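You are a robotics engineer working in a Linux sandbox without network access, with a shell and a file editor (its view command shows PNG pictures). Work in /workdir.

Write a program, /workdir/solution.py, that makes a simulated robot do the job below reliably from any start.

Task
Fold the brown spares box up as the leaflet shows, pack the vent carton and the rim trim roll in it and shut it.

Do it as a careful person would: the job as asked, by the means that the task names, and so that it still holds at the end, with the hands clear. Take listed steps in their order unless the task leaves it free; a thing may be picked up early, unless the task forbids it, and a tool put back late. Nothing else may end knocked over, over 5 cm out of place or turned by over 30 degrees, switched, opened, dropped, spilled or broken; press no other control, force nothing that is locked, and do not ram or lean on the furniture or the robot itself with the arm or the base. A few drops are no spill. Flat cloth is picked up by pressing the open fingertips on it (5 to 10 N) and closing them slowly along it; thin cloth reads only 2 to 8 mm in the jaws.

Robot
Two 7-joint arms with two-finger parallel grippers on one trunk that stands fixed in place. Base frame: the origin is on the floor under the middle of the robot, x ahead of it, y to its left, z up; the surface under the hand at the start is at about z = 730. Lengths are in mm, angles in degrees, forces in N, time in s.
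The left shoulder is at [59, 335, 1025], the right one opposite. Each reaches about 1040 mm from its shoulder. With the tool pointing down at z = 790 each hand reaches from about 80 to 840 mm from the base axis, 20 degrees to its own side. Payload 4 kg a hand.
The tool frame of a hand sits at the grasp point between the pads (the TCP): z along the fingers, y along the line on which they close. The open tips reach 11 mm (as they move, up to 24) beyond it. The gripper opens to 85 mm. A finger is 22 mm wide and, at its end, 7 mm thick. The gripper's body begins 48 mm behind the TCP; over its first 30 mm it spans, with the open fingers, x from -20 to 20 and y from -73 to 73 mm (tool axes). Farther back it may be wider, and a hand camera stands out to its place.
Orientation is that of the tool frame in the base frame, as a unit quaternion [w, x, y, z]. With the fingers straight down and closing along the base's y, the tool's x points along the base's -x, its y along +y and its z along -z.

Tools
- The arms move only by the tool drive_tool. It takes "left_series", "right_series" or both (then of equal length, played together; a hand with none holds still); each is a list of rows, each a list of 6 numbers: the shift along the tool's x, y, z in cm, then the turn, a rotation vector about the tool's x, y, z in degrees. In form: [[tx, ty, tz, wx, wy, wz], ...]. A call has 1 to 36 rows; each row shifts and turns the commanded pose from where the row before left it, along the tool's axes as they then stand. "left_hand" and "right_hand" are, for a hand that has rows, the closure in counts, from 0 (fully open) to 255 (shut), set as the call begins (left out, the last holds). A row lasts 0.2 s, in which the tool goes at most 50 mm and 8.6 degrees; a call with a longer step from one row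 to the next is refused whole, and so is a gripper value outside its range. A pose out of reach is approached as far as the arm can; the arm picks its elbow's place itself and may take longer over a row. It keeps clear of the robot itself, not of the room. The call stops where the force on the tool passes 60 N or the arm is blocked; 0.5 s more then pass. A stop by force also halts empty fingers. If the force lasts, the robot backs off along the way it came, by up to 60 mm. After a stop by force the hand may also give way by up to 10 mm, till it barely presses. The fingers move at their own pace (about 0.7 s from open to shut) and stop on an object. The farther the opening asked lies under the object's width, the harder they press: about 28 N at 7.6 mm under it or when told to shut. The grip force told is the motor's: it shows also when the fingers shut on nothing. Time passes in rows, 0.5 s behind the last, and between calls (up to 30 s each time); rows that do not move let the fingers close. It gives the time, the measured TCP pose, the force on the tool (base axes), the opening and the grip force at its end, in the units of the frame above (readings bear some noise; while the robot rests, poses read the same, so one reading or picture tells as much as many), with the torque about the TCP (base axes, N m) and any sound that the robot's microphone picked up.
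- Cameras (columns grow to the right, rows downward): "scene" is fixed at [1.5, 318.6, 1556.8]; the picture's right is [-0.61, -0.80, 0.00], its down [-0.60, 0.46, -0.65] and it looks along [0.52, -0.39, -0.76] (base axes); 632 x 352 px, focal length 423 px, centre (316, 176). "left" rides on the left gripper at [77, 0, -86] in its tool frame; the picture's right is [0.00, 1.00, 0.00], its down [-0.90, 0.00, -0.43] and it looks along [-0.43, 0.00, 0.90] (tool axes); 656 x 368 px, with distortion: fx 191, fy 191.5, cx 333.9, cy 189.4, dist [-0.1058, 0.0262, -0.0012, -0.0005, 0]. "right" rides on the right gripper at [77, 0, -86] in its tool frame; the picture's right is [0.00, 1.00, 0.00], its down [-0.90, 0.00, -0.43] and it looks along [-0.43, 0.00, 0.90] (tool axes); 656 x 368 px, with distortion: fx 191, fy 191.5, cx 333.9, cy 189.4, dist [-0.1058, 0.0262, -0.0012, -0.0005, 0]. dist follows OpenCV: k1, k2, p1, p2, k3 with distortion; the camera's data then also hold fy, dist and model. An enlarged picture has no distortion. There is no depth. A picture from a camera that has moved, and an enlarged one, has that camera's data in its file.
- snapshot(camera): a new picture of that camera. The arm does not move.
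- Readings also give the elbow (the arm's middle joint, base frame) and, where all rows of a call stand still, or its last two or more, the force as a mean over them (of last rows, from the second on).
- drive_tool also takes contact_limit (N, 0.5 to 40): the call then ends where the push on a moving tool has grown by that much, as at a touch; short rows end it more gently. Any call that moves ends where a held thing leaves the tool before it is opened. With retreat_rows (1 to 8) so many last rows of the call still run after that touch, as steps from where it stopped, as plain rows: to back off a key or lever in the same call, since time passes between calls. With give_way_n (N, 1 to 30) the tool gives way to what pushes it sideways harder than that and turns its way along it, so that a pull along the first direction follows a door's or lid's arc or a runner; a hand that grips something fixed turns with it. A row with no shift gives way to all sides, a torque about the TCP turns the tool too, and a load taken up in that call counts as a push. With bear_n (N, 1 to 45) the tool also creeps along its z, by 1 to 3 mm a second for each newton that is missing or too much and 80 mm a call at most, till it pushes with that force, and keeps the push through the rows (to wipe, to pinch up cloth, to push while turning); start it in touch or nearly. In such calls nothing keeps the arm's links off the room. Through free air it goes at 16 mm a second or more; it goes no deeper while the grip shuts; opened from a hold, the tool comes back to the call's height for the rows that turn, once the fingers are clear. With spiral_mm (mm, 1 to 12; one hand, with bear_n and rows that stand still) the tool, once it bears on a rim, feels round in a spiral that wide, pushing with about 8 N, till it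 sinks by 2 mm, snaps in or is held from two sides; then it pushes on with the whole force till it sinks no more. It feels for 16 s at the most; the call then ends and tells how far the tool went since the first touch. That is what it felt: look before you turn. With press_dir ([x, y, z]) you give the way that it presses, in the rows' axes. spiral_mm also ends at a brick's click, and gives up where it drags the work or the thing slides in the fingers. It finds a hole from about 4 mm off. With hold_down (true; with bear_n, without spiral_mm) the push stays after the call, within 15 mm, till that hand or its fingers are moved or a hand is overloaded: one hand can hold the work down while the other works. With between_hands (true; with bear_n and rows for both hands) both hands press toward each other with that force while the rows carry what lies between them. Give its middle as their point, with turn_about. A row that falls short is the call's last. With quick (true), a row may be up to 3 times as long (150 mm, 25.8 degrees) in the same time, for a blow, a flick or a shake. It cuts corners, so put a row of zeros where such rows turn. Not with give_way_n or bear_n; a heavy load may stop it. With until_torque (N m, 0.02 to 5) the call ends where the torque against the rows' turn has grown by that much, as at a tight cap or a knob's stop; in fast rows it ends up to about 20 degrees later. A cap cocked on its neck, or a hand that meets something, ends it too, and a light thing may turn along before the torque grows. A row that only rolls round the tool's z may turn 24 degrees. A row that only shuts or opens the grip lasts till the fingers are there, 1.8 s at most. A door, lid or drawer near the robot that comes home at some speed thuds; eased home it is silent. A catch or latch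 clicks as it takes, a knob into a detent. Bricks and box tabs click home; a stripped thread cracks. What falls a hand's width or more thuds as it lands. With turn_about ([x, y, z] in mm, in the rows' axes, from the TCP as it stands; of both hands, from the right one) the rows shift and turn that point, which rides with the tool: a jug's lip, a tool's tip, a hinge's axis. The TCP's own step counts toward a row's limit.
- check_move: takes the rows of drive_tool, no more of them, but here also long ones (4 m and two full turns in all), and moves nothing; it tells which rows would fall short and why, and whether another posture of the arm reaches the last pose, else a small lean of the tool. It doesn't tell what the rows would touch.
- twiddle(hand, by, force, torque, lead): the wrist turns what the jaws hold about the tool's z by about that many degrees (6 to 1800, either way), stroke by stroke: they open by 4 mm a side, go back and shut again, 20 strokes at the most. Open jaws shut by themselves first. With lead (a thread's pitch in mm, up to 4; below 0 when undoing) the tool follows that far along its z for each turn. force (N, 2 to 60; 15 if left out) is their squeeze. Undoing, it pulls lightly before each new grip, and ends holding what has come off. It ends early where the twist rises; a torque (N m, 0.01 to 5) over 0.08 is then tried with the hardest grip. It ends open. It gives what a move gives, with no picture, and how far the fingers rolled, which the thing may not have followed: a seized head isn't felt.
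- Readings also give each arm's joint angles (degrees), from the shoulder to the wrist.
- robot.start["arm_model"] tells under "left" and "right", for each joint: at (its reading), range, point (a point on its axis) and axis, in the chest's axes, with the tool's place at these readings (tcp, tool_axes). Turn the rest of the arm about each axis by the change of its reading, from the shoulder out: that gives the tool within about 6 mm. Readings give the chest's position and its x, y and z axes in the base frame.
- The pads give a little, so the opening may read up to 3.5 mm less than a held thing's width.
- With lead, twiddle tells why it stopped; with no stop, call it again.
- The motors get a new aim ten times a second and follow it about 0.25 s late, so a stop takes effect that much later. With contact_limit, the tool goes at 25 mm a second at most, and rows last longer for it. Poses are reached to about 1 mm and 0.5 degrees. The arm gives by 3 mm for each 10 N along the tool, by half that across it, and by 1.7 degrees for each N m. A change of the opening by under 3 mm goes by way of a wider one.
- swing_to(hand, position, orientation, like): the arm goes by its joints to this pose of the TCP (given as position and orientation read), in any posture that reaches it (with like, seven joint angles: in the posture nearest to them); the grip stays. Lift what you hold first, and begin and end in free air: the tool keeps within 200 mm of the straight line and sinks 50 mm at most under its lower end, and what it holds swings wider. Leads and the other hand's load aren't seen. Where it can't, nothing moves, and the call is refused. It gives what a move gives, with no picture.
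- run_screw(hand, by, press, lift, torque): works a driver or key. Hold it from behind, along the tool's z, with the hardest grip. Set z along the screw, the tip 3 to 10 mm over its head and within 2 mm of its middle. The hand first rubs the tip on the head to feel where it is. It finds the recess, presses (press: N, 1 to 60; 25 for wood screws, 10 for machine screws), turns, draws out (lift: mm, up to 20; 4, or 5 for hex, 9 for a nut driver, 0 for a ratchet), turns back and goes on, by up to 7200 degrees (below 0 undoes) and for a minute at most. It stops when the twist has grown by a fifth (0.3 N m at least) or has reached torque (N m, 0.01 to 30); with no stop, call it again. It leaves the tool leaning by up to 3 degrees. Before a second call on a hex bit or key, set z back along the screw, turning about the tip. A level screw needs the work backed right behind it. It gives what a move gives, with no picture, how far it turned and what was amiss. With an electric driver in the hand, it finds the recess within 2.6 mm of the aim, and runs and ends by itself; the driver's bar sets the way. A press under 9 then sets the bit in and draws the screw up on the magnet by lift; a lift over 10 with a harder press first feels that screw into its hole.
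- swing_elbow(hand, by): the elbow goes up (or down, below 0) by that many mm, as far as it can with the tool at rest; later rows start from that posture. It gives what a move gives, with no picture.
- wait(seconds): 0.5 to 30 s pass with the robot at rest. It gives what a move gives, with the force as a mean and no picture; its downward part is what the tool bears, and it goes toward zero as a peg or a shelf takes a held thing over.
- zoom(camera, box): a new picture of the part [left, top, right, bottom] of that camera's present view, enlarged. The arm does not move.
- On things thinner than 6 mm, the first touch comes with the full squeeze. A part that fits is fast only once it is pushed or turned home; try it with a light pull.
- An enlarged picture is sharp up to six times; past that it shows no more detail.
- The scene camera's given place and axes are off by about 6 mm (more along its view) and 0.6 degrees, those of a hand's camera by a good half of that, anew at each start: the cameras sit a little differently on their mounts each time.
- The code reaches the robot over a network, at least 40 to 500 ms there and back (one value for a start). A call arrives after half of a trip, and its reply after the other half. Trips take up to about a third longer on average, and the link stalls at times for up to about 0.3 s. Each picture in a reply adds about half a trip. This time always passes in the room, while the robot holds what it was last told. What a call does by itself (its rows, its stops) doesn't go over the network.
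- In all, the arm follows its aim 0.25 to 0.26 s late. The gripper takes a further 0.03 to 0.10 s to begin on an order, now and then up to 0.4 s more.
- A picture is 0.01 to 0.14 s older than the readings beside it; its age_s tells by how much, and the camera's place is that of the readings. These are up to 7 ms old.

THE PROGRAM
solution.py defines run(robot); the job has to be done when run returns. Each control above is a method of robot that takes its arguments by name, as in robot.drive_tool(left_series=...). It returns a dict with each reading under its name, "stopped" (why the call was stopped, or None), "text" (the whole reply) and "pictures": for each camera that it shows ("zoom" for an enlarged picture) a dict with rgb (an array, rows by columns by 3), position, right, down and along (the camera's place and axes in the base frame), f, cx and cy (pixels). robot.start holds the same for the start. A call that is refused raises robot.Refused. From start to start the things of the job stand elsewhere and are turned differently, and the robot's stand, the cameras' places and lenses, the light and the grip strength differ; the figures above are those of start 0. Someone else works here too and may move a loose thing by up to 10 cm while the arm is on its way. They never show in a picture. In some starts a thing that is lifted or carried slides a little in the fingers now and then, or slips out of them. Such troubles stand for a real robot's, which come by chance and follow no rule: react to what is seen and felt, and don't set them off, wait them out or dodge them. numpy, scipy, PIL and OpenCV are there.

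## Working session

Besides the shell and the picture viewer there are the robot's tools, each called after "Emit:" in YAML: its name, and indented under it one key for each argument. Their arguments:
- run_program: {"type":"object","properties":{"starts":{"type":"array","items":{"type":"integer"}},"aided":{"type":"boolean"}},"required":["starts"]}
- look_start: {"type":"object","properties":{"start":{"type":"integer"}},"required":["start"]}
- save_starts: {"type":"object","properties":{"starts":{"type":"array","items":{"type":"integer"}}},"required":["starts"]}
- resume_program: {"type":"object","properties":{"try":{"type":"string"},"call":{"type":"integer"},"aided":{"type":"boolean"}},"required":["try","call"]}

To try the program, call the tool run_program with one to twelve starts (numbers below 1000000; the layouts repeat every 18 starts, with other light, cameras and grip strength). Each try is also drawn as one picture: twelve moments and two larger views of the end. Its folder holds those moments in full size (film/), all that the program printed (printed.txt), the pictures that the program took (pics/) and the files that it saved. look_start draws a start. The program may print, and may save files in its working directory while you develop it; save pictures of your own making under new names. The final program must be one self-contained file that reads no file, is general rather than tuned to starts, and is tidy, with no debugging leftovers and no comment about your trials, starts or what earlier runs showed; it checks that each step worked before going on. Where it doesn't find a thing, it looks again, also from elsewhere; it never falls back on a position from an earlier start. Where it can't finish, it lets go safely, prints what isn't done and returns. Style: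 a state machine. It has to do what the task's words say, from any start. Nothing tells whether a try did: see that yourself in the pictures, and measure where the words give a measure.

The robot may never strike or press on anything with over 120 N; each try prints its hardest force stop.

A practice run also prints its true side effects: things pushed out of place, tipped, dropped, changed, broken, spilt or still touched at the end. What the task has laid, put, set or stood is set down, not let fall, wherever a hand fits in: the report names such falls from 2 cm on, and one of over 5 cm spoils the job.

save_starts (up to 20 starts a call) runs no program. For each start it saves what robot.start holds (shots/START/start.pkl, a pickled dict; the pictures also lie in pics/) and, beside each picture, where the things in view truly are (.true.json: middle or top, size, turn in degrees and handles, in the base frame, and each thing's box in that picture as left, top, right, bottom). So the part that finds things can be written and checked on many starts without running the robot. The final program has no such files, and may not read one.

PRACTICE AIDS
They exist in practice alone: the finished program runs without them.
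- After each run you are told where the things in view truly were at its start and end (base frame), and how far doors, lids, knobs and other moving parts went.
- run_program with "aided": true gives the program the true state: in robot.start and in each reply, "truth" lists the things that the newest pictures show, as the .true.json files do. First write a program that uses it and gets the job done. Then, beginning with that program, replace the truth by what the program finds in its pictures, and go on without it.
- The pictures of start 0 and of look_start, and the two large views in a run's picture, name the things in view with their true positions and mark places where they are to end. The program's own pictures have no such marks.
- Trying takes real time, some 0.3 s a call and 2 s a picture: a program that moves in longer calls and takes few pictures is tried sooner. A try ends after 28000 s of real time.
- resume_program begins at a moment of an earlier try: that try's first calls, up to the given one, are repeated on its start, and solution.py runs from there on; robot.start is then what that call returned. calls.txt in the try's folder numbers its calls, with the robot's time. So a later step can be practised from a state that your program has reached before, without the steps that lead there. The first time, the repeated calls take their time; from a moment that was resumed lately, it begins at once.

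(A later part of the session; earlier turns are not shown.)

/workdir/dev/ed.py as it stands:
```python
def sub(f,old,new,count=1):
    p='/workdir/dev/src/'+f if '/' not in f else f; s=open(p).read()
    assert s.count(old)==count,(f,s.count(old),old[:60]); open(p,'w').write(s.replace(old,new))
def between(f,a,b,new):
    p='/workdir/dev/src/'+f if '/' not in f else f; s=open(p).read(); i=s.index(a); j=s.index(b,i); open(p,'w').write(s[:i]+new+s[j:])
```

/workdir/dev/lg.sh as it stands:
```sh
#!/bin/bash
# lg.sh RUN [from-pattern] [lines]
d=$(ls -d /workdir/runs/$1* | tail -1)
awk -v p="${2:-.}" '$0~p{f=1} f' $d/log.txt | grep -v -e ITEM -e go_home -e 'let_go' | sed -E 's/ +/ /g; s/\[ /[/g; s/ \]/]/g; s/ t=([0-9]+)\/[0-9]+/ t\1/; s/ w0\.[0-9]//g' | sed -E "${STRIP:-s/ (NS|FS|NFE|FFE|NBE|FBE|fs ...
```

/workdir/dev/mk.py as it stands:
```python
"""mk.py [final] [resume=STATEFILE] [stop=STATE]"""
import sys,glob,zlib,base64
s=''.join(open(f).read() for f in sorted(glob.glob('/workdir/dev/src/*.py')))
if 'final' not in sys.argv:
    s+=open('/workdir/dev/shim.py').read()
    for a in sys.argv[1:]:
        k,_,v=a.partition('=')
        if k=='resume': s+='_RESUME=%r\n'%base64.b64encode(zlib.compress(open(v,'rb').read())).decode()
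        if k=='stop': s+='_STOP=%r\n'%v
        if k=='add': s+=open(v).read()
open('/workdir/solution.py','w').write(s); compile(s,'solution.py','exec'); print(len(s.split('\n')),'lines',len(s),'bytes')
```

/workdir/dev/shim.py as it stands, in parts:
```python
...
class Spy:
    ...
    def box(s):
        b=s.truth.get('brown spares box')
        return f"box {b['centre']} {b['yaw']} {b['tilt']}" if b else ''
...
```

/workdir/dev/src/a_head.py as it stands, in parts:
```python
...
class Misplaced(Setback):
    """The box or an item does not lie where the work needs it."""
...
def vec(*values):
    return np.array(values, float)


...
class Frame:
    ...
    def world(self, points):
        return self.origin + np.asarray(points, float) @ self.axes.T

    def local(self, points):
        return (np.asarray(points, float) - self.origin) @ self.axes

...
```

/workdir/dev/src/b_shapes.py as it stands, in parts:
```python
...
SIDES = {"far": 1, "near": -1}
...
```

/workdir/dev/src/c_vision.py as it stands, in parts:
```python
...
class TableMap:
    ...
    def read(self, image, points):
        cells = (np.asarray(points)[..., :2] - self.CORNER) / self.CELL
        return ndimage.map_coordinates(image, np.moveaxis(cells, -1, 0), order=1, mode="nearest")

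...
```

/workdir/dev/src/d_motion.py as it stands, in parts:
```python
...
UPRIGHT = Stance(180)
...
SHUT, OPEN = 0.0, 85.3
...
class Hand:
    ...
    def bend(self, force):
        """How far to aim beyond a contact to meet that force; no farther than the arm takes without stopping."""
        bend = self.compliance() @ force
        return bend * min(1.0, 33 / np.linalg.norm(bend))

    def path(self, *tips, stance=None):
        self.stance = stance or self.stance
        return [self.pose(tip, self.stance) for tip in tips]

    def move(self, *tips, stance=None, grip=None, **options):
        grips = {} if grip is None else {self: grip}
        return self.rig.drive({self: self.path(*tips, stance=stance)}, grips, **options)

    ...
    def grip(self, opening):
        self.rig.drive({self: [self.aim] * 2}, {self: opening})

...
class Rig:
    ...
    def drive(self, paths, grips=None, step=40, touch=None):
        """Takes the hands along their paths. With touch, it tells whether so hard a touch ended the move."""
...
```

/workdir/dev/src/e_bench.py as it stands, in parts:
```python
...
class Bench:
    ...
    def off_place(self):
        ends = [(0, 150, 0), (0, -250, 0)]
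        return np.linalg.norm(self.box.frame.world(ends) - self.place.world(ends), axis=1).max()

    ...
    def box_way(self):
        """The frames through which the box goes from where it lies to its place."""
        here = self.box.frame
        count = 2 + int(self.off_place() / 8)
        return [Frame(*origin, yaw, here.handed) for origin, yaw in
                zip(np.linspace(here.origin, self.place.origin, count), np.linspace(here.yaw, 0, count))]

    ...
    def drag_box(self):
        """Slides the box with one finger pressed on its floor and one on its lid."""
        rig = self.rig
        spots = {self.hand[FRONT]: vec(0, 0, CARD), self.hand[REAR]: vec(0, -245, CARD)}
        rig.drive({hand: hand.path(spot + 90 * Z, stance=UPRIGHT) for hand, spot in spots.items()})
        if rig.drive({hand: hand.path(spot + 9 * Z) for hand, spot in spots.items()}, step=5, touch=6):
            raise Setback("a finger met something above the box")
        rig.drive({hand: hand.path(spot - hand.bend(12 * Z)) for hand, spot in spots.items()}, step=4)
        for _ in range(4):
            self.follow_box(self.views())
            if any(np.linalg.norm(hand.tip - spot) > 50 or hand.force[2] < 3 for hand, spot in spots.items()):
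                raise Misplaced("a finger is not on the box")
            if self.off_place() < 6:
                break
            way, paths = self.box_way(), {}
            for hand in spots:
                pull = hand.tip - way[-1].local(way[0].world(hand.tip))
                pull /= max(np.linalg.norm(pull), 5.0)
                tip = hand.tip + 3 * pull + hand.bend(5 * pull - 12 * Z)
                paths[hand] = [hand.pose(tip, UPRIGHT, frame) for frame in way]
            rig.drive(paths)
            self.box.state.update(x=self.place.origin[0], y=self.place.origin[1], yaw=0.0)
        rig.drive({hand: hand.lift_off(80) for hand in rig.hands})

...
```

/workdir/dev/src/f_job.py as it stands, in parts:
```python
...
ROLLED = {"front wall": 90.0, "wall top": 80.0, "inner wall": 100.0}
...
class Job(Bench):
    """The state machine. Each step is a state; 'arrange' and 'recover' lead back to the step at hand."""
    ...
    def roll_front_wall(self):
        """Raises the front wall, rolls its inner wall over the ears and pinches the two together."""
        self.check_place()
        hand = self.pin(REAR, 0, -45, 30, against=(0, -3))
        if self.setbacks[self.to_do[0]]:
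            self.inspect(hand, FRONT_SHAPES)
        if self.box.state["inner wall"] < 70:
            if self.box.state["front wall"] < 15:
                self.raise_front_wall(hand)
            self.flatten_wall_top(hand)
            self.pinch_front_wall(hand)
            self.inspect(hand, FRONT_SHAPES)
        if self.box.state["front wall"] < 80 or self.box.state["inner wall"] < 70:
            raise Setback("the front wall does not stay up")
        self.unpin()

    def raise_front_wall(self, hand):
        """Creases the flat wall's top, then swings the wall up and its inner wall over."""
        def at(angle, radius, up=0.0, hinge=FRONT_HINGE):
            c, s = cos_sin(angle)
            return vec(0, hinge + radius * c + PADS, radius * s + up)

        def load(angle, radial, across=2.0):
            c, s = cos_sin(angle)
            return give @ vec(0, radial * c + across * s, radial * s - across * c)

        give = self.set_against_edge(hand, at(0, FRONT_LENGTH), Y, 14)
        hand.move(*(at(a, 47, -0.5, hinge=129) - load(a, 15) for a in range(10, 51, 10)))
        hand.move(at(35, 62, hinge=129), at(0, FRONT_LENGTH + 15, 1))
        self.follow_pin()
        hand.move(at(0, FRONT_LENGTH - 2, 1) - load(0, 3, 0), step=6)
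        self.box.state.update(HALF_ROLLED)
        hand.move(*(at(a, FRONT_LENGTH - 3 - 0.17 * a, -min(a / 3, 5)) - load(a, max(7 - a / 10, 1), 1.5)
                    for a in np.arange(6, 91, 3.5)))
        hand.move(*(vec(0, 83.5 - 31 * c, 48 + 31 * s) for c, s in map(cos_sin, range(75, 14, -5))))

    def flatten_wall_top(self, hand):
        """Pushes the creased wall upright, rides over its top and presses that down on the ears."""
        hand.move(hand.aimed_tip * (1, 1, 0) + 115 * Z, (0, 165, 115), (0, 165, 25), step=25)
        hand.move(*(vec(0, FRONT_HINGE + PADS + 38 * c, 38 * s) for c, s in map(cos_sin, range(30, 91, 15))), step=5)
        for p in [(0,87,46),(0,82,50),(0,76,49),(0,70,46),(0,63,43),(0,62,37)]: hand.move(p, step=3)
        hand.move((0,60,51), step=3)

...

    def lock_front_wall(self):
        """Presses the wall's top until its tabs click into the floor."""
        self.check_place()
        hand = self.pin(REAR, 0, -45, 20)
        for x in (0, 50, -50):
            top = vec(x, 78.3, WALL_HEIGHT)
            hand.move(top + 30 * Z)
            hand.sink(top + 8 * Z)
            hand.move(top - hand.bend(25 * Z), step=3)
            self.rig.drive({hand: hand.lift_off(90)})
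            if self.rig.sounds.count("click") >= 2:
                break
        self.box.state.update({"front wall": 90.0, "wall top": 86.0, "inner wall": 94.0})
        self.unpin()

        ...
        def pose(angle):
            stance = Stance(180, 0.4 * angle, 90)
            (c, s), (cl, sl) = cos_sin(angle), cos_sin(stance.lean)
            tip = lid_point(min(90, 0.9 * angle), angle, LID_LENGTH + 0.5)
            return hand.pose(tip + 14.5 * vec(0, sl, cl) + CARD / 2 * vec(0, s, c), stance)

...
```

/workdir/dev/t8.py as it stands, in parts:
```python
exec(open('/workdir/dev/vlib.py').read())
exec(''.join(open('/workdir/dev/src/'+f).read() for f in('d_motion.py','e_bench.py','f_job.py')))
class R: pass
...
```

```bash
cd /workdir; dev/lg.sh 040_start4 '== .*roll the front' 50;  dev/lg.sh 040_start0 '== .*fold the far side' 25
```

```text
== [145] t289 roll the front wall | box [461.0, -11.0, 731.0] 178.0 0 | est (460.6,-11.9,729.6) -1.7
 [150] t293 LOOK q=0.96 est (459.8,-12.5,729.6) -1.7 | box [461.0, -11.0, 731.0] 178.0 0 
 [151] t296 pin r [0. -44.6 73.5] e[0. 0.4 0.5] F[0.9 0. -0.9] l [20.6 183.9 209.2] e[0.6 -1.1 -0.8] F[0.1 -0.1 0.3]
 [152] t299 pin r [0.1 -43.8 11.7] e[0.1 1.2 -0.3] F[0. 0. 0.]
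 [153] t301 pin r [0.4 -43.1 3.6] e[5.6 3.3 15.6] F[0.5 -2.6 32.9]
 [154] t301 LOOK q=0.93 est (460.7,-11.6,729.6) -1.8 | box [461.0, -11.0, 731.0] 178.0 0 
 [155] t303 set_against_edge l [-0. 190. 68.7] e[-0. 0. -1.3] F[0.4 -0.3 -0.1]
 [156] t306 set_against_edge l [0.5 190.5 6.2] e[0.5 0.5 0.2] F[0.2 -0.5 1.]
 [157] t308 set_against_edge l [0. 182.3 0.4] e[0.3 9.3 1.4] F[-0.8 13.1 6.8]
 [158] t310 raise_front_wall l [-0.3 168.1 32.8] e[1.1 9.9 1.6] F[0.5 13.8 7.2] WT=21 IW=25
 [159] t311 raise_front_wall l [-1.5 196.5 1.2] e[-1.5 -1.5 0.2] F[-0.2 0.1 0.7] WT=5 IW=7
 [160] t313 raise_front_wall l [-0.3 188.7 1.8] e[-0.4 9.9 0.6] F[0.1 13. 2.6] WT=6 IW=8
 [161] t318 raise_front_wall l [0.6 87.1 72.6] e[0.7 -0. 1.5] F[-2.5 1.7 4.7] FW=64 WT=28 IW=40
 [162] t322 raise_front_wall l [0.9 52.2 60.] e[0.9 -1.3 4.] F[-1.2 -0.4 5.3] FW=91 WT=33 IW=43
 [163] t325 flatten_wall_top l [-1.2 164.7 25.] e[-1.2 -0.3 -0.] F[0.3 -0.8 0.6] FW=46 WT=13 IW=20
 [164] t329 flatten_wall_top l [-1. 93.9 37.1] e[-1. 5.7 -0.9] F[-0.7 9.6 -1.4] FW=93 WT=14 IW=20
 [165] t330 flatten_wall_top l [-0.3 90.5 45.2] e[-0.3 3.5 -0.8] F[0.6 7.1 -1.7] FW=93 WT=16 IW=20
 [166] t332 flatten_wall_top l [0.1 86.9 49.1] e[0.1 4.9 -0.9] F[0.1 8.5 0.6] FW=95 WT=19 IW=20
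 [167] t333 flatten_wall_top l [0.3 79.3 49.7] e[0.3 3.3 0.7] F[-2.8 5.5 3.6] FW=100 WT=22 IW=22
 [168] t334 flatten_wall_top l [0.5 75.8 48.7] e[0.5 5.8 2.7] F[-3.1 9.8 5.2] FW=103 WT=23 IW=22
 [169] t336 flatten_wall_top l [0.5 71.8 47.1] e[0.5 8.8 4.1] F[-3.1 13.5 9.4] FW=107 WT=26 IW=22
 [170] t337 flatten_wall_top l [0.4 68.1 45.6] e[0.4 6.1 8.6] F[-4.6 13.8 18.] FW=111 WT=25 IW=22
 [171] t339 flatten_wall_top l [0.5 60.9 51.6] e[0.5 0.9 0.6] F[-0.3 2.5 1.6] FW=113 WT=18 IW=21
 [172] t340 pinch_front_wall l [0.9 75.4 53.1] e[0.9 -0.6 1.1] F[0.1 1.1 1.6] w45.8 FW=111 WT=18 IW=22
 [173] t343 pinch_front_wall l [1.4 62.9 13.2] e[1.4 -4.6 5.2] F[0.7 -3.6 8.4] w54.2 FW=107 WT=30 IW=40
 [174] t345 pinch_front_wall l [1.4 62.5 11.5] e[1.4 -3.5 5.] F[-0.3 -2.4 8.5] w54.2 FW=108 WT=31 IW=40
 [175] t346 pinch_front_wall l [1.4 64.8 12.2] e[1.4 -5.2 5.7] F[-0.1 -4.6 8.6] w54.8 FW=105 WT=32 IW=42
 [176] t347 pinch_front_wall l [1.3 68.5 12.1] e[1.3 -5.5 5.6] F[1.7 -5.7 9.1] w55.0 FW=100 WT=34 IW=45
 [177] t348 pinch_front_wall l [1.5 70.9 12.5] e[1.5 -6.1 6.] F[1.7 -4.7 9.6] w55.6 FW=98 WT=35 IW=47
 [178] t349 pinch_front_wall l [1.5 72.2 12.8] e[1.5 -6.8 6.3] F[0.7 -4.3 9.2] w55.9 FW=96 WT=36 IW=48
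 [179] t355 pinch_front_wall l [1.5 72.5 12.7] e[1.5 -6.5 6.2] F[0.3 -5.9 8.9] w55.2 FW=96 WT=36 IW=48
 [180] t356 pinch_front_wall l [1.5 72.5 12.7] e[1.5 -6.5 6.2] F[-0.2 -6.1 9.5] w55.2 FW=96 WT=36 IW=49
 [181] t358 pinch_front_wall l [1.5 72.7 12.6] e[1.5 -5.3 5.6] F[0.8 -5. 8.2] w55.2 FW=96 WT=36 IW=49
 [182] t360 pinch_front_wall l [-0. 77.6 101.3] e[-0. -0.4 1.3] F[0.4 0.6 -0.7] w40.2 FW=64 WT=19 IW=27
 [183] t362 inspect l [18.2 184.1 210.5] e[-0.6 0. 0.5] F[-0.3 0.5 0.6] w40.2 FW=64 WT=19 IW=27
 [184] t362 LOOK q=0.94 est (461.6,-11.9,729.6) -1.9 fw=62 wt=54 iw=27 | box [461.0, -10.0, 731.0] 178.0 0 FW=64 WT=19 IW=27
!! SETBACK [184] t362 Setback the front wall does not stay up
== [184] t362 recover | FW=64 WT=19 IW=27 box [461.0, -10.0, 731.0] 178.0 0 | est (461.6,-11.9,729.6) -1.9 fw=62 wt=54 iw=27
== [186] t368 roll the front wall | FW=64 WT=19 IW=27 box [461.0, -10.0, 731.0] 178.0 0 | est (461.6,-11.9,729.6) -1.9 fw=62 wt=54 iw=27
 [191] t371 LOOK q=0.85 est (459.2,-11.9,729.6) -1.5 fw=62 wt=54 iw=27 | box [461.0, -10.0, 731.0] 178.0 0 
 [192] t374 pin r [0.9 -44. 71.8] e[0.9 1. -1.2] F[-0.5 -0.2 0.6] l [19.8 185.3 209.2] e[-0.2 0.3 -0.8] F[0.2 0.5 -0.7] FW=64 WT=19 IW=27
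 [193] t378 pin r [-0.1 -45. 11.2] e[-0.1 -0. -0.8] F[0. 0. -0.5] FW=64 WT=19 IW=27
 [194] t379 pin r [-0.3 -44.9 3.6] e[4.8 1.7 15.7] F[0.8 -4.5 33.9] FW=64 WT=19 IW=27
 [195] t379 LOOK q=0.95 est (460.1,-11.8,729.6) -1.7 fw=62 wt=54 iw=27 | box [461.0, -10.0, 731.0] 178.0 0 
 [196] t380 inspect l [17.8 185.3 209.5] e[-0.6 0.3 -0.5] F[-0.3 -0.2 -0.4] FW=64 WT=19 IW=27
 [197] t380 LOOK q=0.95 est (460.4,-12.1,729.6) -1.8 fw=62 wt=66 iw=32 | box [461.0, -10.0, 731.0] 178.0 0 FW=64 WT=19 IW=27
 [198] t384 flatten_wall_top l [-0. 165.6 26.] e[-0. 0.6 1.] F[0.1 0.1 0.6] FW=64 WT=19 IW=27
 [199] t388 flatten_wall_top l [0.5 91.8 36.8] e[0.5 3.6 -1.2] F[0.6 5.4 0.3] FW=97 WT=18 IW=26
 [200] t389 flatten_wall_top l [0.3 88.2 44.2] e[0.3 1.2 -1.8] F[-0.6 2.8 -1.7] FW=97 WT=18 IW=26
 [201] t390 flatten_wall_top l [0.2 83.2 49.5] e[0.2 1.2 -0.5] F[-0.5 3.6 1.] FW=98 WT=21 IW=26
== [27] t41 fold the far side | box [526.0, -147.0, 731.0] -162.0 0 | est (526.2,-146.8,729.7) 18.0 
 [31] t44 LOOK q=0.96 est (526.5,-146.9,729.7) 18.0 | box [526.0, -147.0, 731.0] -162.0 0 
!! SETBACK [31] t44 Misplaced the things are not where the work needs them
== [31] t44 arrange | box [526.0, -147.0, 731.0] -162.0 0 | est (526.5,-146.9,729.7) 18.0 
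 [38] t49 LOOK q=0.96 est (526.5,-146.9,729.7) 18.0 | box [526.0, -147.0, 731.0] -162.0 0 
 PLACE [470. -160. 729.7] 1
 [39] t52 drag_box l [1.9 -1.5 90.3] e[1.9 -1.5 -2.7] F[-1.2 -0.7 0.2] r [-1.3 -247.1 93.1] e[-1.3 -2.1 0.1] F[-0.4 0.5 0.1] 
 [40] t56 drag_box l [-0.9 -0.4 11.9] e[-0.9 -0.4 -0.1] F[-0.1 0. -0.7] r [0.1 -245.4 10.7] e[0.1 -0.4 -1.3] F[1. 0.4 -0.5] 
 [41] t58 drag_box l [-1.6 1.4 2.9] e[-0.2 -1.5 9.7] F[-1.3 5.4 14.6] r [-0.7 -243.7 2.8] e[1.9 0.5 7.4] F[-2.1 -0.5 12.5] 
 [43] t58 LOOK q=0.90 est (526.2,-147.0,729.7) 17.9 | box [526.0, -147.0, 731.0] -162.0 0 
 [44] t63 drag_box l [-63.1 7.9 2.9] e[3.8 -2.4 10.1] F[3.6 -0.2 13.] r [-131.5 -226.3 2.7] e[9.4 -1.2 8.5] F[8.2 -2.1 19.6] 
 [46] t63 LOOK q=0.76 est (473.0,-158.8,729.7) 7.5 | box [472.0, -159.0, 731.0] -173.0 0 
 [47] t66 drag_box l [-15.9 1.4 3.] e[1.7 -3.2 9.7] F[-0.5 -1.2 14.2] r [-69.5 -234.8 2.9] e[7.5 -0.5 7.] F[7.7 -1.9 15.9] 
 [49] t66 LOOK q=0.75 est (465.6,-160.2,729.7) 3.7 | box [466.0, -160.0, 731.0] -176.0 0 
 [50] t68 drag_box l [-2.2 1. 3.1] e[-3.4 -4.7 8.7] F[-6. 1.3 13.4] r [-59.1 -233.7 3.2] e[6.5 -1.2 6.6] F[5.8 -0.6 12.8] 
 [52] t68 LOOK q=0.83 est (467.9,-160.6,729.7) 2.4 | box [468.0, -160.0, 731.0] -177.0 0 
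!! SETBACK [52] t68 Misplaced a finger is not on the box
== [52] t68 arrange | box [468.0, -160.0, 731.0] -177.0 0 | est (467.9,-160.6,729.7) 2.4 
 [59] t78 LOOK q=0.97 est (469.6,-160.4,729.7) 2.7 | box [470.0, -160.0, 731.0] -178.0 0 
 PLACE [470. -160. 729.7] 1
 [60] t81 drag_box l [0. 2.5 90.4] e[0. 2.5 -2.6] F[0.3 -0.8 -0.1] r [0.1 -244.7 93.8] e[0.1 0.3 0.8] F[-0.2 -0.5 0.1] 
 [61] t86 drag_box l [-0.3 0.8 12.] e[-0.3 0.8 0.] F[-0.4 -0.4 -1.1] r [0.1 -243.7 11.6] e[0.1 1.3 -0.4] F[-0.2 -0.5 0.4] 
 [62] t87 drag_box l [-1.8 2.1 3.1] e[-0. -0.4 9.3] F[-1.2 1.2 10.7] r [-0.3 -244. 2.8] e[1.8 0.8 5.8] F[-1.9 0.6 12.4] 
 [64] t87 LOOK q=0.85 est (469.9,-160.2,729.7) 2.7 | box [470.0, -160.0, 731.0] -178.0 0 
 [65] t89 drag_box l [-2.8 2.7 2.8] e[0.3 -2.7 8.9] F[-1.8 0.1 13.1] r [-12.7 -243.3 2.9] e[8. -0. 7.] F[6.6 -0.2 14.4] 
```

```bash
cd /workdir; cat dev/x2.py; cat > /tmp/e.py <<'EOF'
exec(open('/workdir/dev/ed.py').read())
sub('f_job.py','''            self.flatten_wall_top(hand)
''','''            self.turn_inner_wall(hand)
''')
between('f_job.py','''        hand.move(*(vec(0, 83.5 - 31 * c''','''    def lock_front_wall''','''
    def turn_inner_wall(self, hand):
        """Brings the inner wall over until it is level, which draws the front wall upright."""
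        hand.move(*(vec(0, 83.5 - 31 * c, 48 + 31 * s) for c, s in map(cos_sin, range(75, 14, -5))))

    def pinch_front_wall(self, hand):
        """With one finger on the inner wall, opens the hand over the wall and shuts it on the way down.
        The fingertip stays on the inner wall's face: a push on its edge would leave the top uncreased."""
        hand.move(*(hand.aimed_tip + shift * Y for shift in (11, 22, 22)), grip=45)
        hand.move((0, 67.5, 46), (0, 67.5, 27), step=4)
        for opening, height in ((38, 21), (31, 16), (24, 12), (17, 9), (10, 6.5), (SHUT, 6.5)):
            with suppress(Slipped):
                hand.move((0, 85 - max(opening, 12) / 2, height), grip=opening, step=2)
        if 7 < hand.opening < 13:
            self.box.state.update(ROLLED, **{f"{where} side": 89.0 for where in SIDES})
            self.loose_hinges -= {f"{where} side" for where in SIDES}
        hand.grip(hand.opening + 30)
        hand.move((0, 78, 100), step=15)

''')
sub('e_bench.py','''        rig.drive({hand: hand.path(spot - hand.bend(12 * Z)) for hand, spot in spots.items()}, step=4)
''','''        rig.drive({hand: hand.path(spot - hand.bend(10 * Z)) for hand, spot in spots.items()}, step=4)
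''')
between('e_bench.py','''            if any(np.linalg.norm(hand.tip - spot) > 50''','''            rig.drive(paths)''','''            if any(np.linalg.norm(hand.tip - spot) > 60 for hand, spot in spots.items()):
                raise Misplaced("a finger is not on the box")
            if self.off_place() < 6:
                break
            way, paths = self.box_way(), {}
            pulls = {hand: hand.tip - way[-1].local(way[0].world(hand.tip)) for hand in spots}
            longest = max(5.0, *map(np.linalg.norm, pulls.values()))
            for hand, pull in pulls.items():
                # A finger that the box turns about presses lightly, or it would act as a brake.
                press = 5 + 12 * np.linalg.norm(pull) / longest
                pull /= max(np.linalg.norm(pull), 5.0)
                tip = hand.tip + 3 * pull + hand.bend(press * (0.4 * pull - Z))
                paths[hand] = [hand.pose(tip, UPRIGHT, frame) for frame in way]
''')
EOF
python3 /tmp/e.py; ls runs/040_start4/*.pkl; python3 dev/mk.py resume=runs/040_start4/state_145.pkl stop="fold the far wing"; sed -n 140,148p runs/040_start4/calls.txt | cut -c1-150
```

```text
_STOP='fold the far wing'
_pin=Job.pin
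def _p(self,*a,**k):
    w=_pin(self,*a,**k)
    if self.to_do[0]=='roll the front wall' and not self.setbacks[self.to_do[0]]:
        pose=w.pose; w.pose=lambda tip,stance,frame=None: pose(np.asarray(tip,float)+(OFF if tip[2]>8 or tip[1]<170 else OFF*(1,1,0)),stance,frame)
    return w
Job.pin=_p
runs/040_start4/state_101.pkl
runs/040_start4/state_123.pkl
runs/040_start4/state_145.pkl
runs/040_start4/state_15.pkl
runs/040_start4/state_186.pkl
runs/040_start4/state_220.pkl
runs/040_start4/state_27.pkl
runs/040_start4/state_5.pkl
runs/040_start4/state_58.pkl
runs/040_start4/state_79.pkl
1507 lines 445755 bytes
140 278.8 s drive_tool
141 282.7 s drive_tool
142 285.2 s drive_tool
143 286.9 s drive_tool
144 287.2 s snapshot
145 289.3 s drive_tool
146 291.1 s drive_tool
147 292.1 s swing_to
148 293.1 s swing_to
```

Emit:
resume_program:
  try: "040_start4"
  call: 145
  aided: true

```text
start 4: the program ran to its end; ended at 462 s after 112 calls; force stops 0; side effects: none; picture: runs/041_start4/film.png
truly, at the start (base frame, mm): brown spares box middle [466.0, -7.0, 731.0], turned 174.0 degrees; vent carton middle [385.0, 251.0, 744.0], turned 99.0 degrees; brown spares box inside top [466.0, -9.0, 733.0], turned 174.0 degrees; rim trim roll middle [594.0, 234.0, 740.0], turned 11.0 degrees; brown spares box inner wall middle [482.0, 147.0, 731.0], turned to 0.0 degrees (shut 90.0, open 0.0); brown spares box back wall middle [456.0, -111.0, 731.0], turned to -0.0 degrees (shut 90.0, open 0.0); brown spares box wall top middle [479.0, 122.0, 731.0], turned to -0.0 degrees (shut 90.0, open 0.0); brown spares box front wall middle [477.0, 96.0, 731.0], turned to -0.0 degrees (shut 90.0, open 0.0); brown spares box lid middle [446.0, -210.0, 731.0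], turned to 0.0 degrees (shut 90.0, open 0.0); brown spares box right back ear middle [337.0, -98.0, 731.0], turned to 0.0 degrees (shut 90.0, open 0.0); brown spares box left front ear middle [595.0, 87.0, 731.0], turned to -0.0 degrees (shut 90.0, open 0.0); brown spares box left back ear middle [574.0, -123.0, 731.0], turned to 0.0 degrees (shut 90.0, open 0.0); brown spares box right side middle [348.0, 5.0, 731.0], turned to 0.0 degrees (shut 90.0, open 0.0); brown spares box right lid wing middle [337.0, -201.0, 731.0], turned to 0.0 degrees (shut 90.0, open 0.0); brown spares box left side middle [585.0, -19.0, 731.0], turned to 0.0 degrees (shut 90.0, open 0.0); brown spares box left lid wing middle [554.0, -224.0, 731.0], turned to 0.0 degrees (shut 90.0, open 0.0)
truly, at the end (base frame, mm): brown spares box middle [458.0, -2.0, 731.0], turned 179.0 degrees; vent carton middle [385.0, 251.0, 744.0], turned 99.0 degrees; brown spares box inside top [458.0, -4.0, 733.0], turned 179.0 degrees; rim trim roll middle [594.0, 234.0, 740.0], turned 11.0 degrees; brown spares box right back ear middle [384.0, -80.0, 755.0], turned to 87.0 degrees (shut 90.0, open 0.0); brown spares box left back ear middle [528.0, -83.0, 755.0], turned to 85.9 degrees (shut 90.0, open 0.0); brown spares box inner wall middle [461.0, 125.0, 774.0], turned to 29.4 degrees (shut 90.0, open 0.0); brown spares box back wall middle [456.0, -106.0, 732.0], turned to 0.1 degrees (shut 90.0, open 0.0); brown spares box left side middle [555.0, -4.0, 754.0], turned to 88.6 degrees (shut 90.0, open 0.0); brown spares box right side middle [360.0, 0.0, 754.0], turned to 86.7 degrees (shut 90.0, open 0.0); brown spares box wall top middle [461.0, 124.0, 749.0], turned to 43.6 degrees (shut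 90.0, open 0.0); brown spares box lid middle [453.0, -205.0, 732.0], turned to -0.1 degrees (shut 90.0, open 0.0); brown spares box front wall middle [460.0, 101.0, 739.0], turned to 18.4 degrees (shut 90.0, open 0.0); brown spares box left front ear middle [528.0, 76.0, 755.0], turned to 87.2 degrees (shut 90.0, open 0.0); brown spares box right front ear middle [391.0, 79.0, 756.0], turned to 88.5 degrees (shut 90.0, open 0.0); brown spares box right lid wing middle [344.0, -205.0, 732.0], turned to 0.2 degrees (shut 90.0, open 0.0)
truly, parts that move: brown spares box inner wall turns from 90 (shut) to 0 (open) degrees: 0 at the start, 0 to 66.7 on the way, 29.4 at the end; brown spares box back wall turns from 90 (shut) to 0 (open) degrees: -0 at the start, -0 to 0.2 on the way, 0.1 at the end; brown spares box wall top turns from 90 (shut) to 0 (open) degrees: -0 at the start, -0 to 96.3 on the way, 43.6 at the end; brown spares box front wall turns from 90 (shut) to 0 (open) degrees: -0 at the start, -0.1 to 91.4 on the way, 18.4 at the end; brown spares box lid turns from 90 (shut) to 0 (open) degrees: 0 at the start, -0.2 to 0 on the way, -0.1 at the end; brown spares box right back ear turns from 90 (shut) to 0 (open) degrees: 0 at the start, -24.3 to 168.8 on the way, 87 at the end; brown spares box left front ear turns from 90 (shut) to 0 (open) degrees: -0 at the start, -33.8 to 167.3 on the way, 87.2 at the end; brown spares box left back ear turns from 90 (shut) to 0 (open) degrees: 0 at the start, -33.8 to 166.3 on the way, 85.9 at the end
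roll the front wall: the front wall does not stay up
roll the front wall: the front wall does not stay up
roll the front wall: the front wall does not stay up
roll the front wall: the front wall does not stay up
Not done: roll the front wall, lock the front wall, fold the far wing, fold the near wing, fold the flap, raise the back wall, pack the vent carton, pack the rim trim roll, shut the lid
```

```bash
cd /workdir; STRIP='s/xx//' dev/lg.sh 041 . 1;  dev/lg.sh 041 'raise_front' 60
```

```text
== [3] t286 roll the front wall | NS=82 FS=83 NFE=90 FFE=87 NBE=87 FBE=86 box [460.0, -10.0, 731.0] 178.0 0 | est (460.6,-11.9,729.6) -1.7 fs=84 ffe=90 fbe=90 ns=84 nfe=75 nbe=76
 [16] t307 raise_front_wall l [-0.4 168.3 32.8] e[1. 10. 1.6] F[-0.8 14.4 8.4] WT=20 IW=26
 [17] t308 raise_front_wall l [2.4 195.9 0.2] e[2.4 -2.1 -0.8] F[-0.1 -1.5 1.1] WT=5 IW=8
 [18] t310 raise_front_wall l [0.7 188.6 1.4] e[0.6 9.8 0.2] F[-0.7 14.7 2.1] WT=5 IW=9
 [19] t316 raise_front_wall l [0.2 86.7 73.5] e[0.4 -0.5 2.4] F[-0.4 1.8 4.6] FW=66 WT=31 IW=34
 [20] t319 turn_inner_wall l [0.2 52.4 59.3] e[0.2 -1.1 3.3] F[-1.7 0.2 5.4] FW=91 WT=42 IW=34
 [21] t320 pinch_front_wall l [0.3 74.8 58.2] e[0.3 -0.8 2.2] F[0.6 0.7 4.5] w45.8 FW=91 WT=41 IW=32
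 [22] t323 pinch_front_wall l [0.4 64.7 30.5] e[0.4 -2.8 3.5] F[-1.5 -2.2 5.4] w48.3 FW=90 WT=64 IW=52
 [23] t325 pinch_front_wall l [0.4 65.2 24.3] e[0.4 -0.8 3.3] F[-1.3 1.2 5.9] w40.7 FW=91 WT=80 IW=52
 TEXT stopped in row 4 (left hand): the held thing left the tool; the commanded pose is now the measured one
 [24] t327 pinch_front_wall l [0.7 68.3 20.3] e[0. 0. 0.] F[0.5 0.1 1.9] w31.6 FW=90 WT=91 IW=48
 TEXT stopped in row 5 (left hand): the held thing left the tool; the commanded pose is now the measured one
 [25] t329 pinch_front_wall l [1.6 70.6 13.7] e[0. 0. 0.] F[-0.5 -0.2 1.7] w26.4 FW=89 WT=96 IW=55
 [26] t330 pinch_front_wall l [1.8 73. 13.7] e[1.8 -3.5 4.7] F[1.3 -4. 9.9] w22.0 FW=89 WT=96 IW=62
 [27] t332 pinch_front_wall l [1.4 73.9 13.7] e[1.4 -5.1 7.2] F[0. -4.2 11.9] w21.4 FW=89 WT=94 IW=66
 [28] t332 pinch_front_wall l [1.5 74. 13.7] e[1.5 -5. 7.2] F[0.8 -5.3 13.9] w21.4 FW=89 WT=93 IW=67
 [29] t334 pinch_front_wall l [1.4 73.6 14.3] e[1.4 -5.4 7.8] F[-0.1 -0.7 2.6] w51.9 FW=86 WT=85 IW=52
 [30] t336 pinch_front_wall l [-0. 79.6 99.7] e[-0. 1.6 -0.3] F[-0.7 0.4 0.9] w51.6 FW=52 WT=54 IW=36
 [31] t338 inspect l [17.6 185. 210.4] e[-2. 0.2 0.4] F[-0.8 1.3 0.7] w51.6 FW=52 WT=54 IW=36
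 [32] t338 LOOK q=0.96 est (459.4,-4.3,729.6) -1.0 fw=50 wt=58 iw=30 | box [460.0, -3.0, 731.0] 179.0 0 FW=52 WT=54 IW=36
!! SETBACK [32] t338 Setback the front wall does not stay up
== [32] t338 recover | FW=52 WT=54 IW=36 box [460.0, -3.0, 731.0] 179.0 0 | est (459.4,-4.3,729.6) -1.0 fw=50 wt=58 iw=30
== [34] t343 roll the front wall | FW=52 WT=54 IW=36 box [460.0, -3.0, 731.0] 179.0 0 | est (459.4,-4.3,729.6) -1.0 fw=50 wt=58 iw=30
 [39] t347 LOOK q=0.96 est (459.2,-4.1,729.6) -1.0 fw=50 wt=58 iw=30 | box [460.0, -3.0, 731.0] 179.0 0 
 [40] t349 pin r [-0.2 -45. 73.3] e[-0.2 0. 0.3] F[-0.4 -0.4 -0.2] l [20.1 185.6 209.6] e[0.1 0.6 -0.4] F[-0.2 -0.3 -0.4] FW=52 WT=54 IW=36
 [41] t353 pin r [0.3 -44.6 11.8] e[0.3 0.4 -0.2] F[0.7 0. 0.2] FW=52 WT=54 IW=36
 [42] t354 pin r [0.3 -44.2 3.4] e[5.3 2.6 15.8] F[1.7 -4.3 31.8] FW=52 WT=54 IW=36
 [43] t354 LOOK q=0.96 est (459.3,-3.8,729.6) -1.0 fw=50 wt=58 iw=30 | box [460.0, -2.0, 731.0] 179.0 0 
 [44] t356 inspect l [19.8 185.3 209.9] e[-0.3 0.6 -0.1] F[-0.3 -0. -0.4] FW=52 WT=54 IW=36
 [45] t356 LOOK q=0.96 est (459.3,-3.8,729.6) -0.9 fw=50 wt=57 iw=29 | box [460.0, -2.0, 731.0] 179.0 0 FW=52 WT=54 IW=36
 [46] t360 turn_inner_wall l [-0.3 54.1 55.5] e[-0.3 0.5 -0.5] F[-0.1 1. 0.4] FW=52 WT=54 IW=36
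 [47] t362 pinch_front_wall l [1. 75.7 55.9] e[1. 0.1 -0.1] F[-0.1 -0.2 0.3] w45.3 FW=33 WT=41 IW=28
 [48] t364 pinch_front_wall l [0.4 68.2 26.9] e[0.4 0.7 -0.1] F[0.2 0.1 1.3] w45.5 FW=27 WT=52 IW=35
 [49] t366 pinch_front_wall l [-0.4 66.3 21.9] e[-0.4 0.3 0.9] F[-0.5 -0.1 1.8] w38.6 FW=24 WT=60 IW=39
 [50] t367 pinch_front_wall l [0.1 70.4 16.6] e[0.1 0.9 0.6] F[0. -0.3 3.] w32.0 FW=16 WT=64 IW=43
 [51] t369 pinch_front_wall l [-0.1 73.9 12.2] e[-0.1 0.9 0.2] F[-0.3 0.5 1.6] w24.4 FW=11 WT=67 IW=45
 [52] t370 pinch_front_wall l [0.6 76.3 10.2] e[0.6 -0.2 1.2] F[-0.4 0.6 2.] w16.8 FW=9 WT=67 IW=45
 [53] t371 pinch_front_wall l [0. 79.6 7.4] e[0. 0.6 0.9] F[-0.2 -0.4 2.1] w9.2 FW=6 WT=67 IW=44
 [54] t372 pinch_front_wall l [-0.4 79.4 7.2] e[-0.4 0.4 0.7] F[-0.3 0.3 2.1] FW=9 WT=70 IW=46
 [55] t374 pinch_front_wall l [-0.7 79.5 6.9] e[-0.7 0.5 0.4] F[0.9 0.5 2.] w30.1 FW=2 WT=60 IW=42
 [56] t376 pinch_front_wall l [-1. 79.1 100.4] e[-1. 1.1 0.4] F[-0.8 0.8 -0.1] w30.1 FW=18 WT=53 IW=35
 [57] t378 inspect l [19.2 185.5 211.7] e[-0.8 0.7 1.7] F[0. -0.3 -0.2] w30.1 FW=18 WT=53 IW=35
 [58] t378 LOOK q=0.96 est (458.6,-3.2,729.6) -1.0 fw=18 wt=54 iw=35 | box [460.0, -2.0, 731.0] 179.0 0 FW=18 WT=53 IW=35
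!! SETBACK [58] t378 Setback the front wall does not stay up
== [58] t378 recover | FW=18 WT=53 IW=35 box [460.0, -2.0, 731.0] 179.0 0 | est (458.6,-3.2,729.6) -1.0 fw=18 wt=54 iw=35
== [60] t383 roll the front wall | FW=18 WT=53 IW=35 box [459.0, -2.0, 731.0] 179.0 0 | est (458.6,-3.2,729.6) -1.0 fw=18 wt=54 iw=35
 [65] t387 LOOK q=0.97 est (457.4,-3.5,729.6) -0.9 fw=18 wt=54 iw=35 | box [459.0, -2.0, 731.0] 179.0 0 
 [66] t390 pin r [-1.8 -45. 75.] e[-1.8 0. 2.] F[-0.6 0.4 1.1] l [22.1 182.4 210.1] e[2.1 -2.6 0.1] F[0. 0. -0.9] FW=18 WT=53 IW=35
 [67] t393 pin r [-0.6 -44.1 11.9] e[-0.6 0.9 -0.1] F[-0.4 0.3 -0.1] FW=18 WT=53 IW=35
 [68] t394 pin r [0.1 -43.9 3.6] e[4.9 3.1 16.] F[-0.3 -3.2 31.8] FW=18 WT=53 IW=35
 [69] t394 LOOK q=0.95 est (458.2,-3.0,729.6) -1.0 fw=18 wt=54 iw=35 | box [459.0, -2.0, 731.0] 179.0 0 
 [70] t396 inspect l [20.3 183.3 209.7] e[1.4 -1.2 -0.3] F[-0.2 -1. -0.8] FW=18 WT=53 IW=35
 [71] t396 LOOK q=0.77 est (458.8,-3.7,729.6) -1.1 fw=37 wt=43 iw=22 | box [459.0, -2.0, 731.0] 179.0 0 FW=18 WT=53 IW=35
 [72] t400 turn_inner_wall l [0.2 54.1 56.2] e[0.2 0.5 0.2] F[0.3 -0.6 -0.2] FW=18 WT=53 IW=35
 [73] t402 pinch_front_wall l [-0.5 76.1 56.8] e[-0.5 0.5 0.8] F[-0.7 -0.7 -0.3] w45.4 FW=18 WT=53 IW=35
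 [74] t404 pinch_front_wall l [-0.2 67.5 27.1] e[-0.2 -0. 0.1] F[0.5 -0.1 -0.4] w45.4 FW=18 WT=53 IW=35
 [75] t406 pinch_front_wall l [0. 65.8 20.7] e[0. -0.2 -0.3] F[1.3 -0.2 0.] w38.4 FW=18 WT=53 IW=35
 [76] t408 pinch_front_wall l [-0.1 70.3 17.] e[-0.1 0.8 1.] F[-0.5 -0.8 -0.1] w31.3 FW=18 WT=52 IW=35
 [77] t409 pinch_front_wall l [-0.1 73.4 13.] e[-0.1 0.4 1.] F[0. -0.4 0.2] w23.9 FW=18 WT=51 IW=34
 [78] t410 pinch_front_wall l [1. 76.7 10.1] e[1. 0.2 1.1] F[0.1 -0.6 -0.4] w17.1 FW=17 WT=50 IW=34
 [79] t411 pinch_front_wall l [0.6 79. 6.9] e[0.6 0. 0.4] F[0.5 -0.1 0.3] w10.2 FW=17 WT=49 IW=34
```

```bash
cd /workdir; cat > /tmp/e.py <<'EOF'
exec(open('/workdir/dev/ed.py').read())
between('f_job.py','''        hand.move((0, 67.5, 46), (0, 67.5, 27), step=4)''','''        if 7 < hand.opening < 13''','''        hand.move((0, 67.5, 46), (0, 67.5, 29), step=4)
        with suppress(Slipped):
            hand.move((0, 68, 20), grip=38, step=3)
        with suppress(Slipped):
            hand.move((0, 72, 22), (0, 78.5, 24), grip=SHUT)
        hand.move((0, 78.5, 24), (0, 78.5, 24))
        with suppress(Slipped):
            hand.move((0, 78.5, 8), step=3)
''')
EOF
python3 /tmp/e.py; cat > dev/x3.py <<'EOF'
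Job.TRIES=1
EOF
python3 dev/mk.py resume=runs/040_start4/state_145.pkl stop="fold the far wing" add=dev/x3.py
```

```text
1512 lines 445848 bytes
```

Emit:
resume_program:
  try: "040_start4"
  call: 145
  aided: true

```text
start 4: the program ran to its end; ended at 335 s after 28 calls; force stops 0; side effects: spares box is still touched; picture: runs/042_start4/film.png
truly, at the start (base frame, mm): brown spares box middle [466.0, -7.0, 731.0], turned 174.0 degrees; vent carton middle [385.0, 251.0, 744.0], turned 99.0 degrees; brown spares box inside top [466.0, -9.0, 733.0], turned 174.0 degrees; rim trim roll middle [594.0, 234.0, 740.0], turned 11.0 degrees; brown spares box inner wall middle [482.0, 147.0, 731.0], turned to 0.0 degrees (shut 90.0, open 0.0); brown spares box back wall middle [456.0, -111.0, 731.0], turned to -0.0 degrees (shut 90.0, open 0.0); brown spares box wall top middle [479.0, 122.0, 731.0], turned to -0.0 degrees (shut 90.0, open 0.0); brown spares box front wall middle [477.0, 96.0, 731.0], turned to -0.0 degrees (shut 90.0, open 0.0); brown spares box lid middle [446.0, -210.0, 731.0], turned to 0.0 degrees (shut 90.0, open 0.0); brown spares box right back ear middle [337.0, -98.0, 731.0], turned to 0.0 degrees (shut 90.0, open 0.0); brown spares box left front ear middle [595.0, 87.0, 731.0], turned to -0.0 degrees (shut 90.0, open 0.0); brown spares box left back ear middle [574.0, -123.0, 731.0], turned to 0.0 degrees (shut 90.0, open 0.0); brown spares box right side middle [348.0, 5.0, 731.0], turned to 0.0 degrees (shut 90.0, open 0.0); brown spares box right lid wing middle [337.0, -201.0, 731.0], turned to 0.0 degrees (shut 90.0, open 0.0); brown spares box left side middle [585.0, -19.0, 731.0], turned to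 0.0 degrees (shut 90.0, open 0.0); brown spares box left lid wing middle [554.0, -224.0, 731.0], turned to 0.0 degrees (shut 90.0, open 0.0)
truly, at the end (base frame, mm): brown spares box middle [460.0, -10.0, 731.0], turned 178.0 degrees; vent carton middle [385.0, 251.0, 744.0], turned 99.0 degrees; brown spares box inside top [460.0, -12.0, 733.0], turned 178.0 degrees; rim trim roll middle [594.0, 234.0, 740.0], turned 11.0 degrees; brown spares box back wall middle [457.0, -115.0, 731.0], turned to 0.2 degrees (shut 90.0, open 0.0); brown spares box right back ear middle [386.0, -88.0, 755.0], turned to 87.2 degrees (shut 90.0, open 0.0); brown spares box left back ear middle [529.0, -92.0, 754.0], turned to 86.1 degrees (shut 90.0, open 0.0); brown spares box right side middle [362.0, -8.0, 754.0], turned to 86.8 degrees (shut 90.0, open 0.0); brown spares box left side middle [557.0, -13.0, 754.0], turned to 88.7 degrees (shut 90.0, open 0.0); brown spares box lid middle [454.0, -214.0, 732.0], turned to -0.2 degrees (shut 90.0, open 0.0); brown spares box inner wall middle [463.0, 81.0, 786.0], turned to 50.6 degrees (shut 90.0, open 0.0); brown spares box right front ear middle [393.0, 71.0, 756.0], turned to 88.2 degrees (shut 90.0, open 0.0); brown spares box front wall middle [463.0, 85.0, 749.0], turned to 51.2 degrees (shut 90.0, open 0.0); brown spares box left front ear middle [531.0, 67.0, 755.0], turned to 87.3 degrees (shut 90.0, open 0.0); brown spares box wall top middle [463.0, 99.0, 770.0], turned to 43.0 degrees (shut 90.0, open 0.0); brown spares box right lid wing middle [345.0, -213.0, 732.0], turned to 0.2 degrees (shut 90.0, open 0.0)
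truly, parts that move: brown spares box inner wall turns from 90 (shut) to 0 (open) degrees: 0 at the start, 0 to 89.4 on the way, 50.6 at the end; brown spares box back wall turns from 90 (shut) to 0 (open) degrees: -0 at the start, -0 to 0.2 on the way, 0.2 at the end; brown spares box wall top turns from 90 (shut) to 0 (open) degrees: -0 at the start, -0 to 83.7 on the way, 43 at the end; brown spares box front wall turns from 90 (shut) to 0 (open) degrees: -0 at the start, -0.1 to 91.2 on the way, 51.2 at the end; brown spares box lid turns from 90 (shut) to 0 (open) degrees: 0 at the start, -0.2 to 0 on the way, -0.2 at the end; brown spares box right back ear turns from 90 (shut) to 0 (open) degrees: 0 at the start, 0 to 87.2 on the way, 87.2 at the end; brown spares box left front ear turns from 90 (shut) to 0 (open) degrees: -0 at the start, -0 to 98.2 on the way, 87.3 at the end; brown spares box left back ear turns from 90 (shut) to 0 (open) degrees: 0 at the start, 0 to 86.1 on the way, 86.1 at the end
roll the front wall: the left hand fell short of its aim
give up: the left hand fell short of its aim
Not done: roll the front wall, lock the front wall, fold the far wing, fold the near wing, fold the flap, raise the back wall, pack the vent carton, pack the rim trim roll, shut the lid
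```

```bash
cd /workdir; dev/lg.sh 042 'raise_front' 40
```

```text
 [16] t307 raise_front_wall l [-0.3 168.2 33.1] e[1.1 9.9 1.9] F[-1.2 14.7 8.3] WT=21 IW=26
 [17] t309 raise_front_wall l [1.9 196.7 0.1] e[1.9 -1.3 -0.9] F[-1. -1.2 1.2] WT=5 IW=8
 [18] t310 raise_front_wall l [0.7 189. 1.5] e[0.7 10.2 0.3] F[0.9 13. 2.5] WT=6 IW=9
 [19] t316 raise_front_wall l [-0.2 86.6 73.8] e[-0.1 -0.6 2.7] F[-0.5 2.3 4.4] FW=65 WT=32 IW=34
 [20] t319 turn_inner_wall l [-0. 52.2 59.8] e[-0. -1.4 3.8] F[-0.9 -0.3 4.2] FW=91 WT=41 IW=35
 [21] t321 pinch_front_wall l [-0. 74.7 57.9] e[-0. -0.9 1.9] F[1.6 0.2 3.2] w45.2 FW=91 WT=42 IW=33
 [22] t323 pinch_front_wall l [-0.2 64.4 32.3] e[-0.2 -3.1 3.3] F[-1.6 -1.4 5.1] w47.9 FW=91 WT=56 IW=58
 [23] t325 pinch_front_wall l [-0.1 65.3 23.] e[-0.1 -2.7 3.] F[-0.9 -1.3 4.1] w41.7 FW=90 WT=72 IW=63
 [24] t326 pinch_front_wall l [-0.2 77.1 25.9] e[-0.2 -1.4 1.9] F[-0.2 -0.7 3.3] w15.5 FW=88 WT=84 IW=81
 [25] t327 pinch_front_wall l [-0.3 77.4 26.] e[-0.3 -1.1 2.] F[0.7 0.2 2.8] w14.7 FW=89 WT=81 IW=85
 [26] t329 pinch_front_wall l [-0.2 77. 26.] e[-0.2 -1.5 18.] F[-6.7 5.2 35.2] w14.5 FW=90 WT=78 IW=89
 [27] t332 pinch_front_wall l [-0.8 77.8 27.1] e[0. 0. 0.] F[-1. -0.1 2.6] w45.0 FW=84 WT=64 IW=70
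!! SETBACK [27] t332 Setback the left hand fell short of its aim
== [27] t332 give up | FW=84 WT=64 IW=70 box [460.0, -10.0, 731.0] 178.0 0 | est (460.2,-11.6,729.6) -1.5 fw=51 wt=55 iw=27
!! SETBACK [28] t335 Setback the left hand fell short of its aim
== END [28] t335 ['roll the front wall', 'lock the front wall', 'fold the far wing', 'fold the near wing', 'fold the flap', 'raise the back wall', 'pack the vent carton', 'pack the rim trim 
```

```bash
cd /workdir; for r in 033 034 036 037; do echo $r; grep -E 'roll_front|pinch_front|raise_front|turn_inner' runs/${r}*/log.txt | sed -E 's/ +/ /g; s/ (NS|FS|NFE|FFE|NBE|FBE)=-?[0-9]+\??//g; s/ t=[0-9\/]+//; s/[a-z_]+_wall//' | head -17 | tail -13 | cut -c1-120; done
```

```text
033
034
 [185]  l [-0.3 88.3 73.4] e[-0.1 1.1 2.2] F[0.1 1.4 3.3] w0.2 FW=61 WT=49 IW=18
 [186]  l [ 0.9 51.7 59.8] e[ 0.9 -1.9 3.8] F[ 2.3 -0.5 5.7] w0.2 FW=86 WT=58 IW=21
 [187]  l [-0.2 74.3 56.8] e[-0.2 -1.3 0.8] F[ 1. -0.4 3.7] w45.2 FW=88 WT=59 IW=18
 [188]  l [-0. 62.8 12.7] e[-0. -4.7 4.7] F[-0.2 -1.9 5.5] w48.9 FW=91 WT=98 IW=39
 [189]  l [ 0.2 64.8 9.4] e[ 0.2 -1.2 2.9] F[1.5 0. 2. ] w36.6 FW=90 WT=96 IW=45
 [190]  l [-0.5 68.1 5.5] e[-0.5 -1.9 -1. ] F[-0. -2.1 0.8] w30.5 FW=88 WT=96 IW=55
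 [191]  l [-0.6 71.1 5.9] e[-0.6 -2.9 -0.6] F[ 0.1 -3.1 0.8] w24.8 FW=89 WT=95 IW=64
 [192]  l [-0.5 75.1 7. ] e[-0.5 -1.9 0.5] F[ 0.8 -3.4 -0.9] w18.5 FW=89 WT=79 IW=89
 [193]  l [-0.6 78.5 7.7] e[-0.6 -0.5 1.2] F[-0.1 -0.3 0.2] w10.9 FW=90 WT=70 IW=108
 [194]  l [-0.5 79.6 7.8] e[-0.5 0.6 1.3] F[-1.1 1.8 0.3] w9.2 FW=90 WT=71 IW=109
 [195]  l [-0.4 79.6 7.7] e[-0.4 0.6 1.2] F[-1.3 2. 1.1] w9.2 FW=90 WT=71 IW=109
 [196]  l [ 0.2 78.9 7.8] e[0.2 0.9 0.8] F[ 0.1 -0. 0.3] w40.3 FW=90 WT=76 IW=103
 [197]  l [-0.3 79.2 99.1] e[-0.3 1.2 -0.9] F[-0.4 -0.5 -0.6] w40.3 FW=90 WT=77 IW=102
036
 [144]  l [ 0.3 50.3 61.1] e[ 0.3 -3.3 5.1] F[0.8 1. 4.5] w0.2 FW=92 WT=30 IW=44
 [145]  l [-0.8 71.2 59.3] e[-0.8 -4.3 3.3] F[0.7 0.8 4.1] w45.3 FW=92 WT=31 IW=43
 [146]  l [-0.5 61.8 16.1] e[-0.5 -5.7 8.1] F[-1.7 -0.4 8.2] w50.1 FW=89 WT=39 IW=96
 [147]  l [-0.6 64.3 15.3] e[-0.6 -1.7 8.8] F[-3.1 7.3 12.6] w44.5 FW=90 WT=40 IW=106
 [148]  l [-0.3 67.5 15.9] e[-0.3 -2.5 9.4] F[-6. 5.3 13.3] w36.7 FW=89 WT=45 IW=110
 [149]  l [ 0.6 73.2 13.4] e[ 0.6 -0.8 6.9] F[-1.7 4.8 7.4] w20.5 FW=90 WT=47 IW=114
 [150]  l [ 0.9 74.9 10.6] e[ 0.9 -2.1 4.1] F[0.1 3.3 3.5] w16.5 FW=90 WT=47 IW=121
 [151]  l [ 0.8 77.2 10.2] e[ 0.8 -1.8 3.7] F[0. 2.6 2.7] w11.2 FW=91 WT=54 IW=122
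 [152]  l [ 0.7 78.7 9.8] e[ 0.7 -0.3 3.3] F[-0.2 3.1 2.8] w9.4 FW=91 WT=58 IW=121
 [153]  l [ 0.7 78.7 9.7] e[ 0.7 -0.3 3.2] F[-0.8 2. 3.1] w9.4 FW=91 WT=59 IW=121
 [154]  l [-1.1 74.2 9.1] e[-1.1 -3.8 2.1] F[-0.7 -2.5 -0.2] w40.7 FW=87 WT=43 IW=104
 [155]  l [-0.6 75.9 99.9] e[-0.6 -2.1 -0.1] F[ 0.7 -0. -0.4] w40.2 FW=52 WT=30 IW=70
 [172]  l [ 0.3 73. 58.8] e[ 0.3 -2.5 2.8] F[-0.1 0.8 1.8] w45.0 FW=29 WT=26 IW=66
037
```

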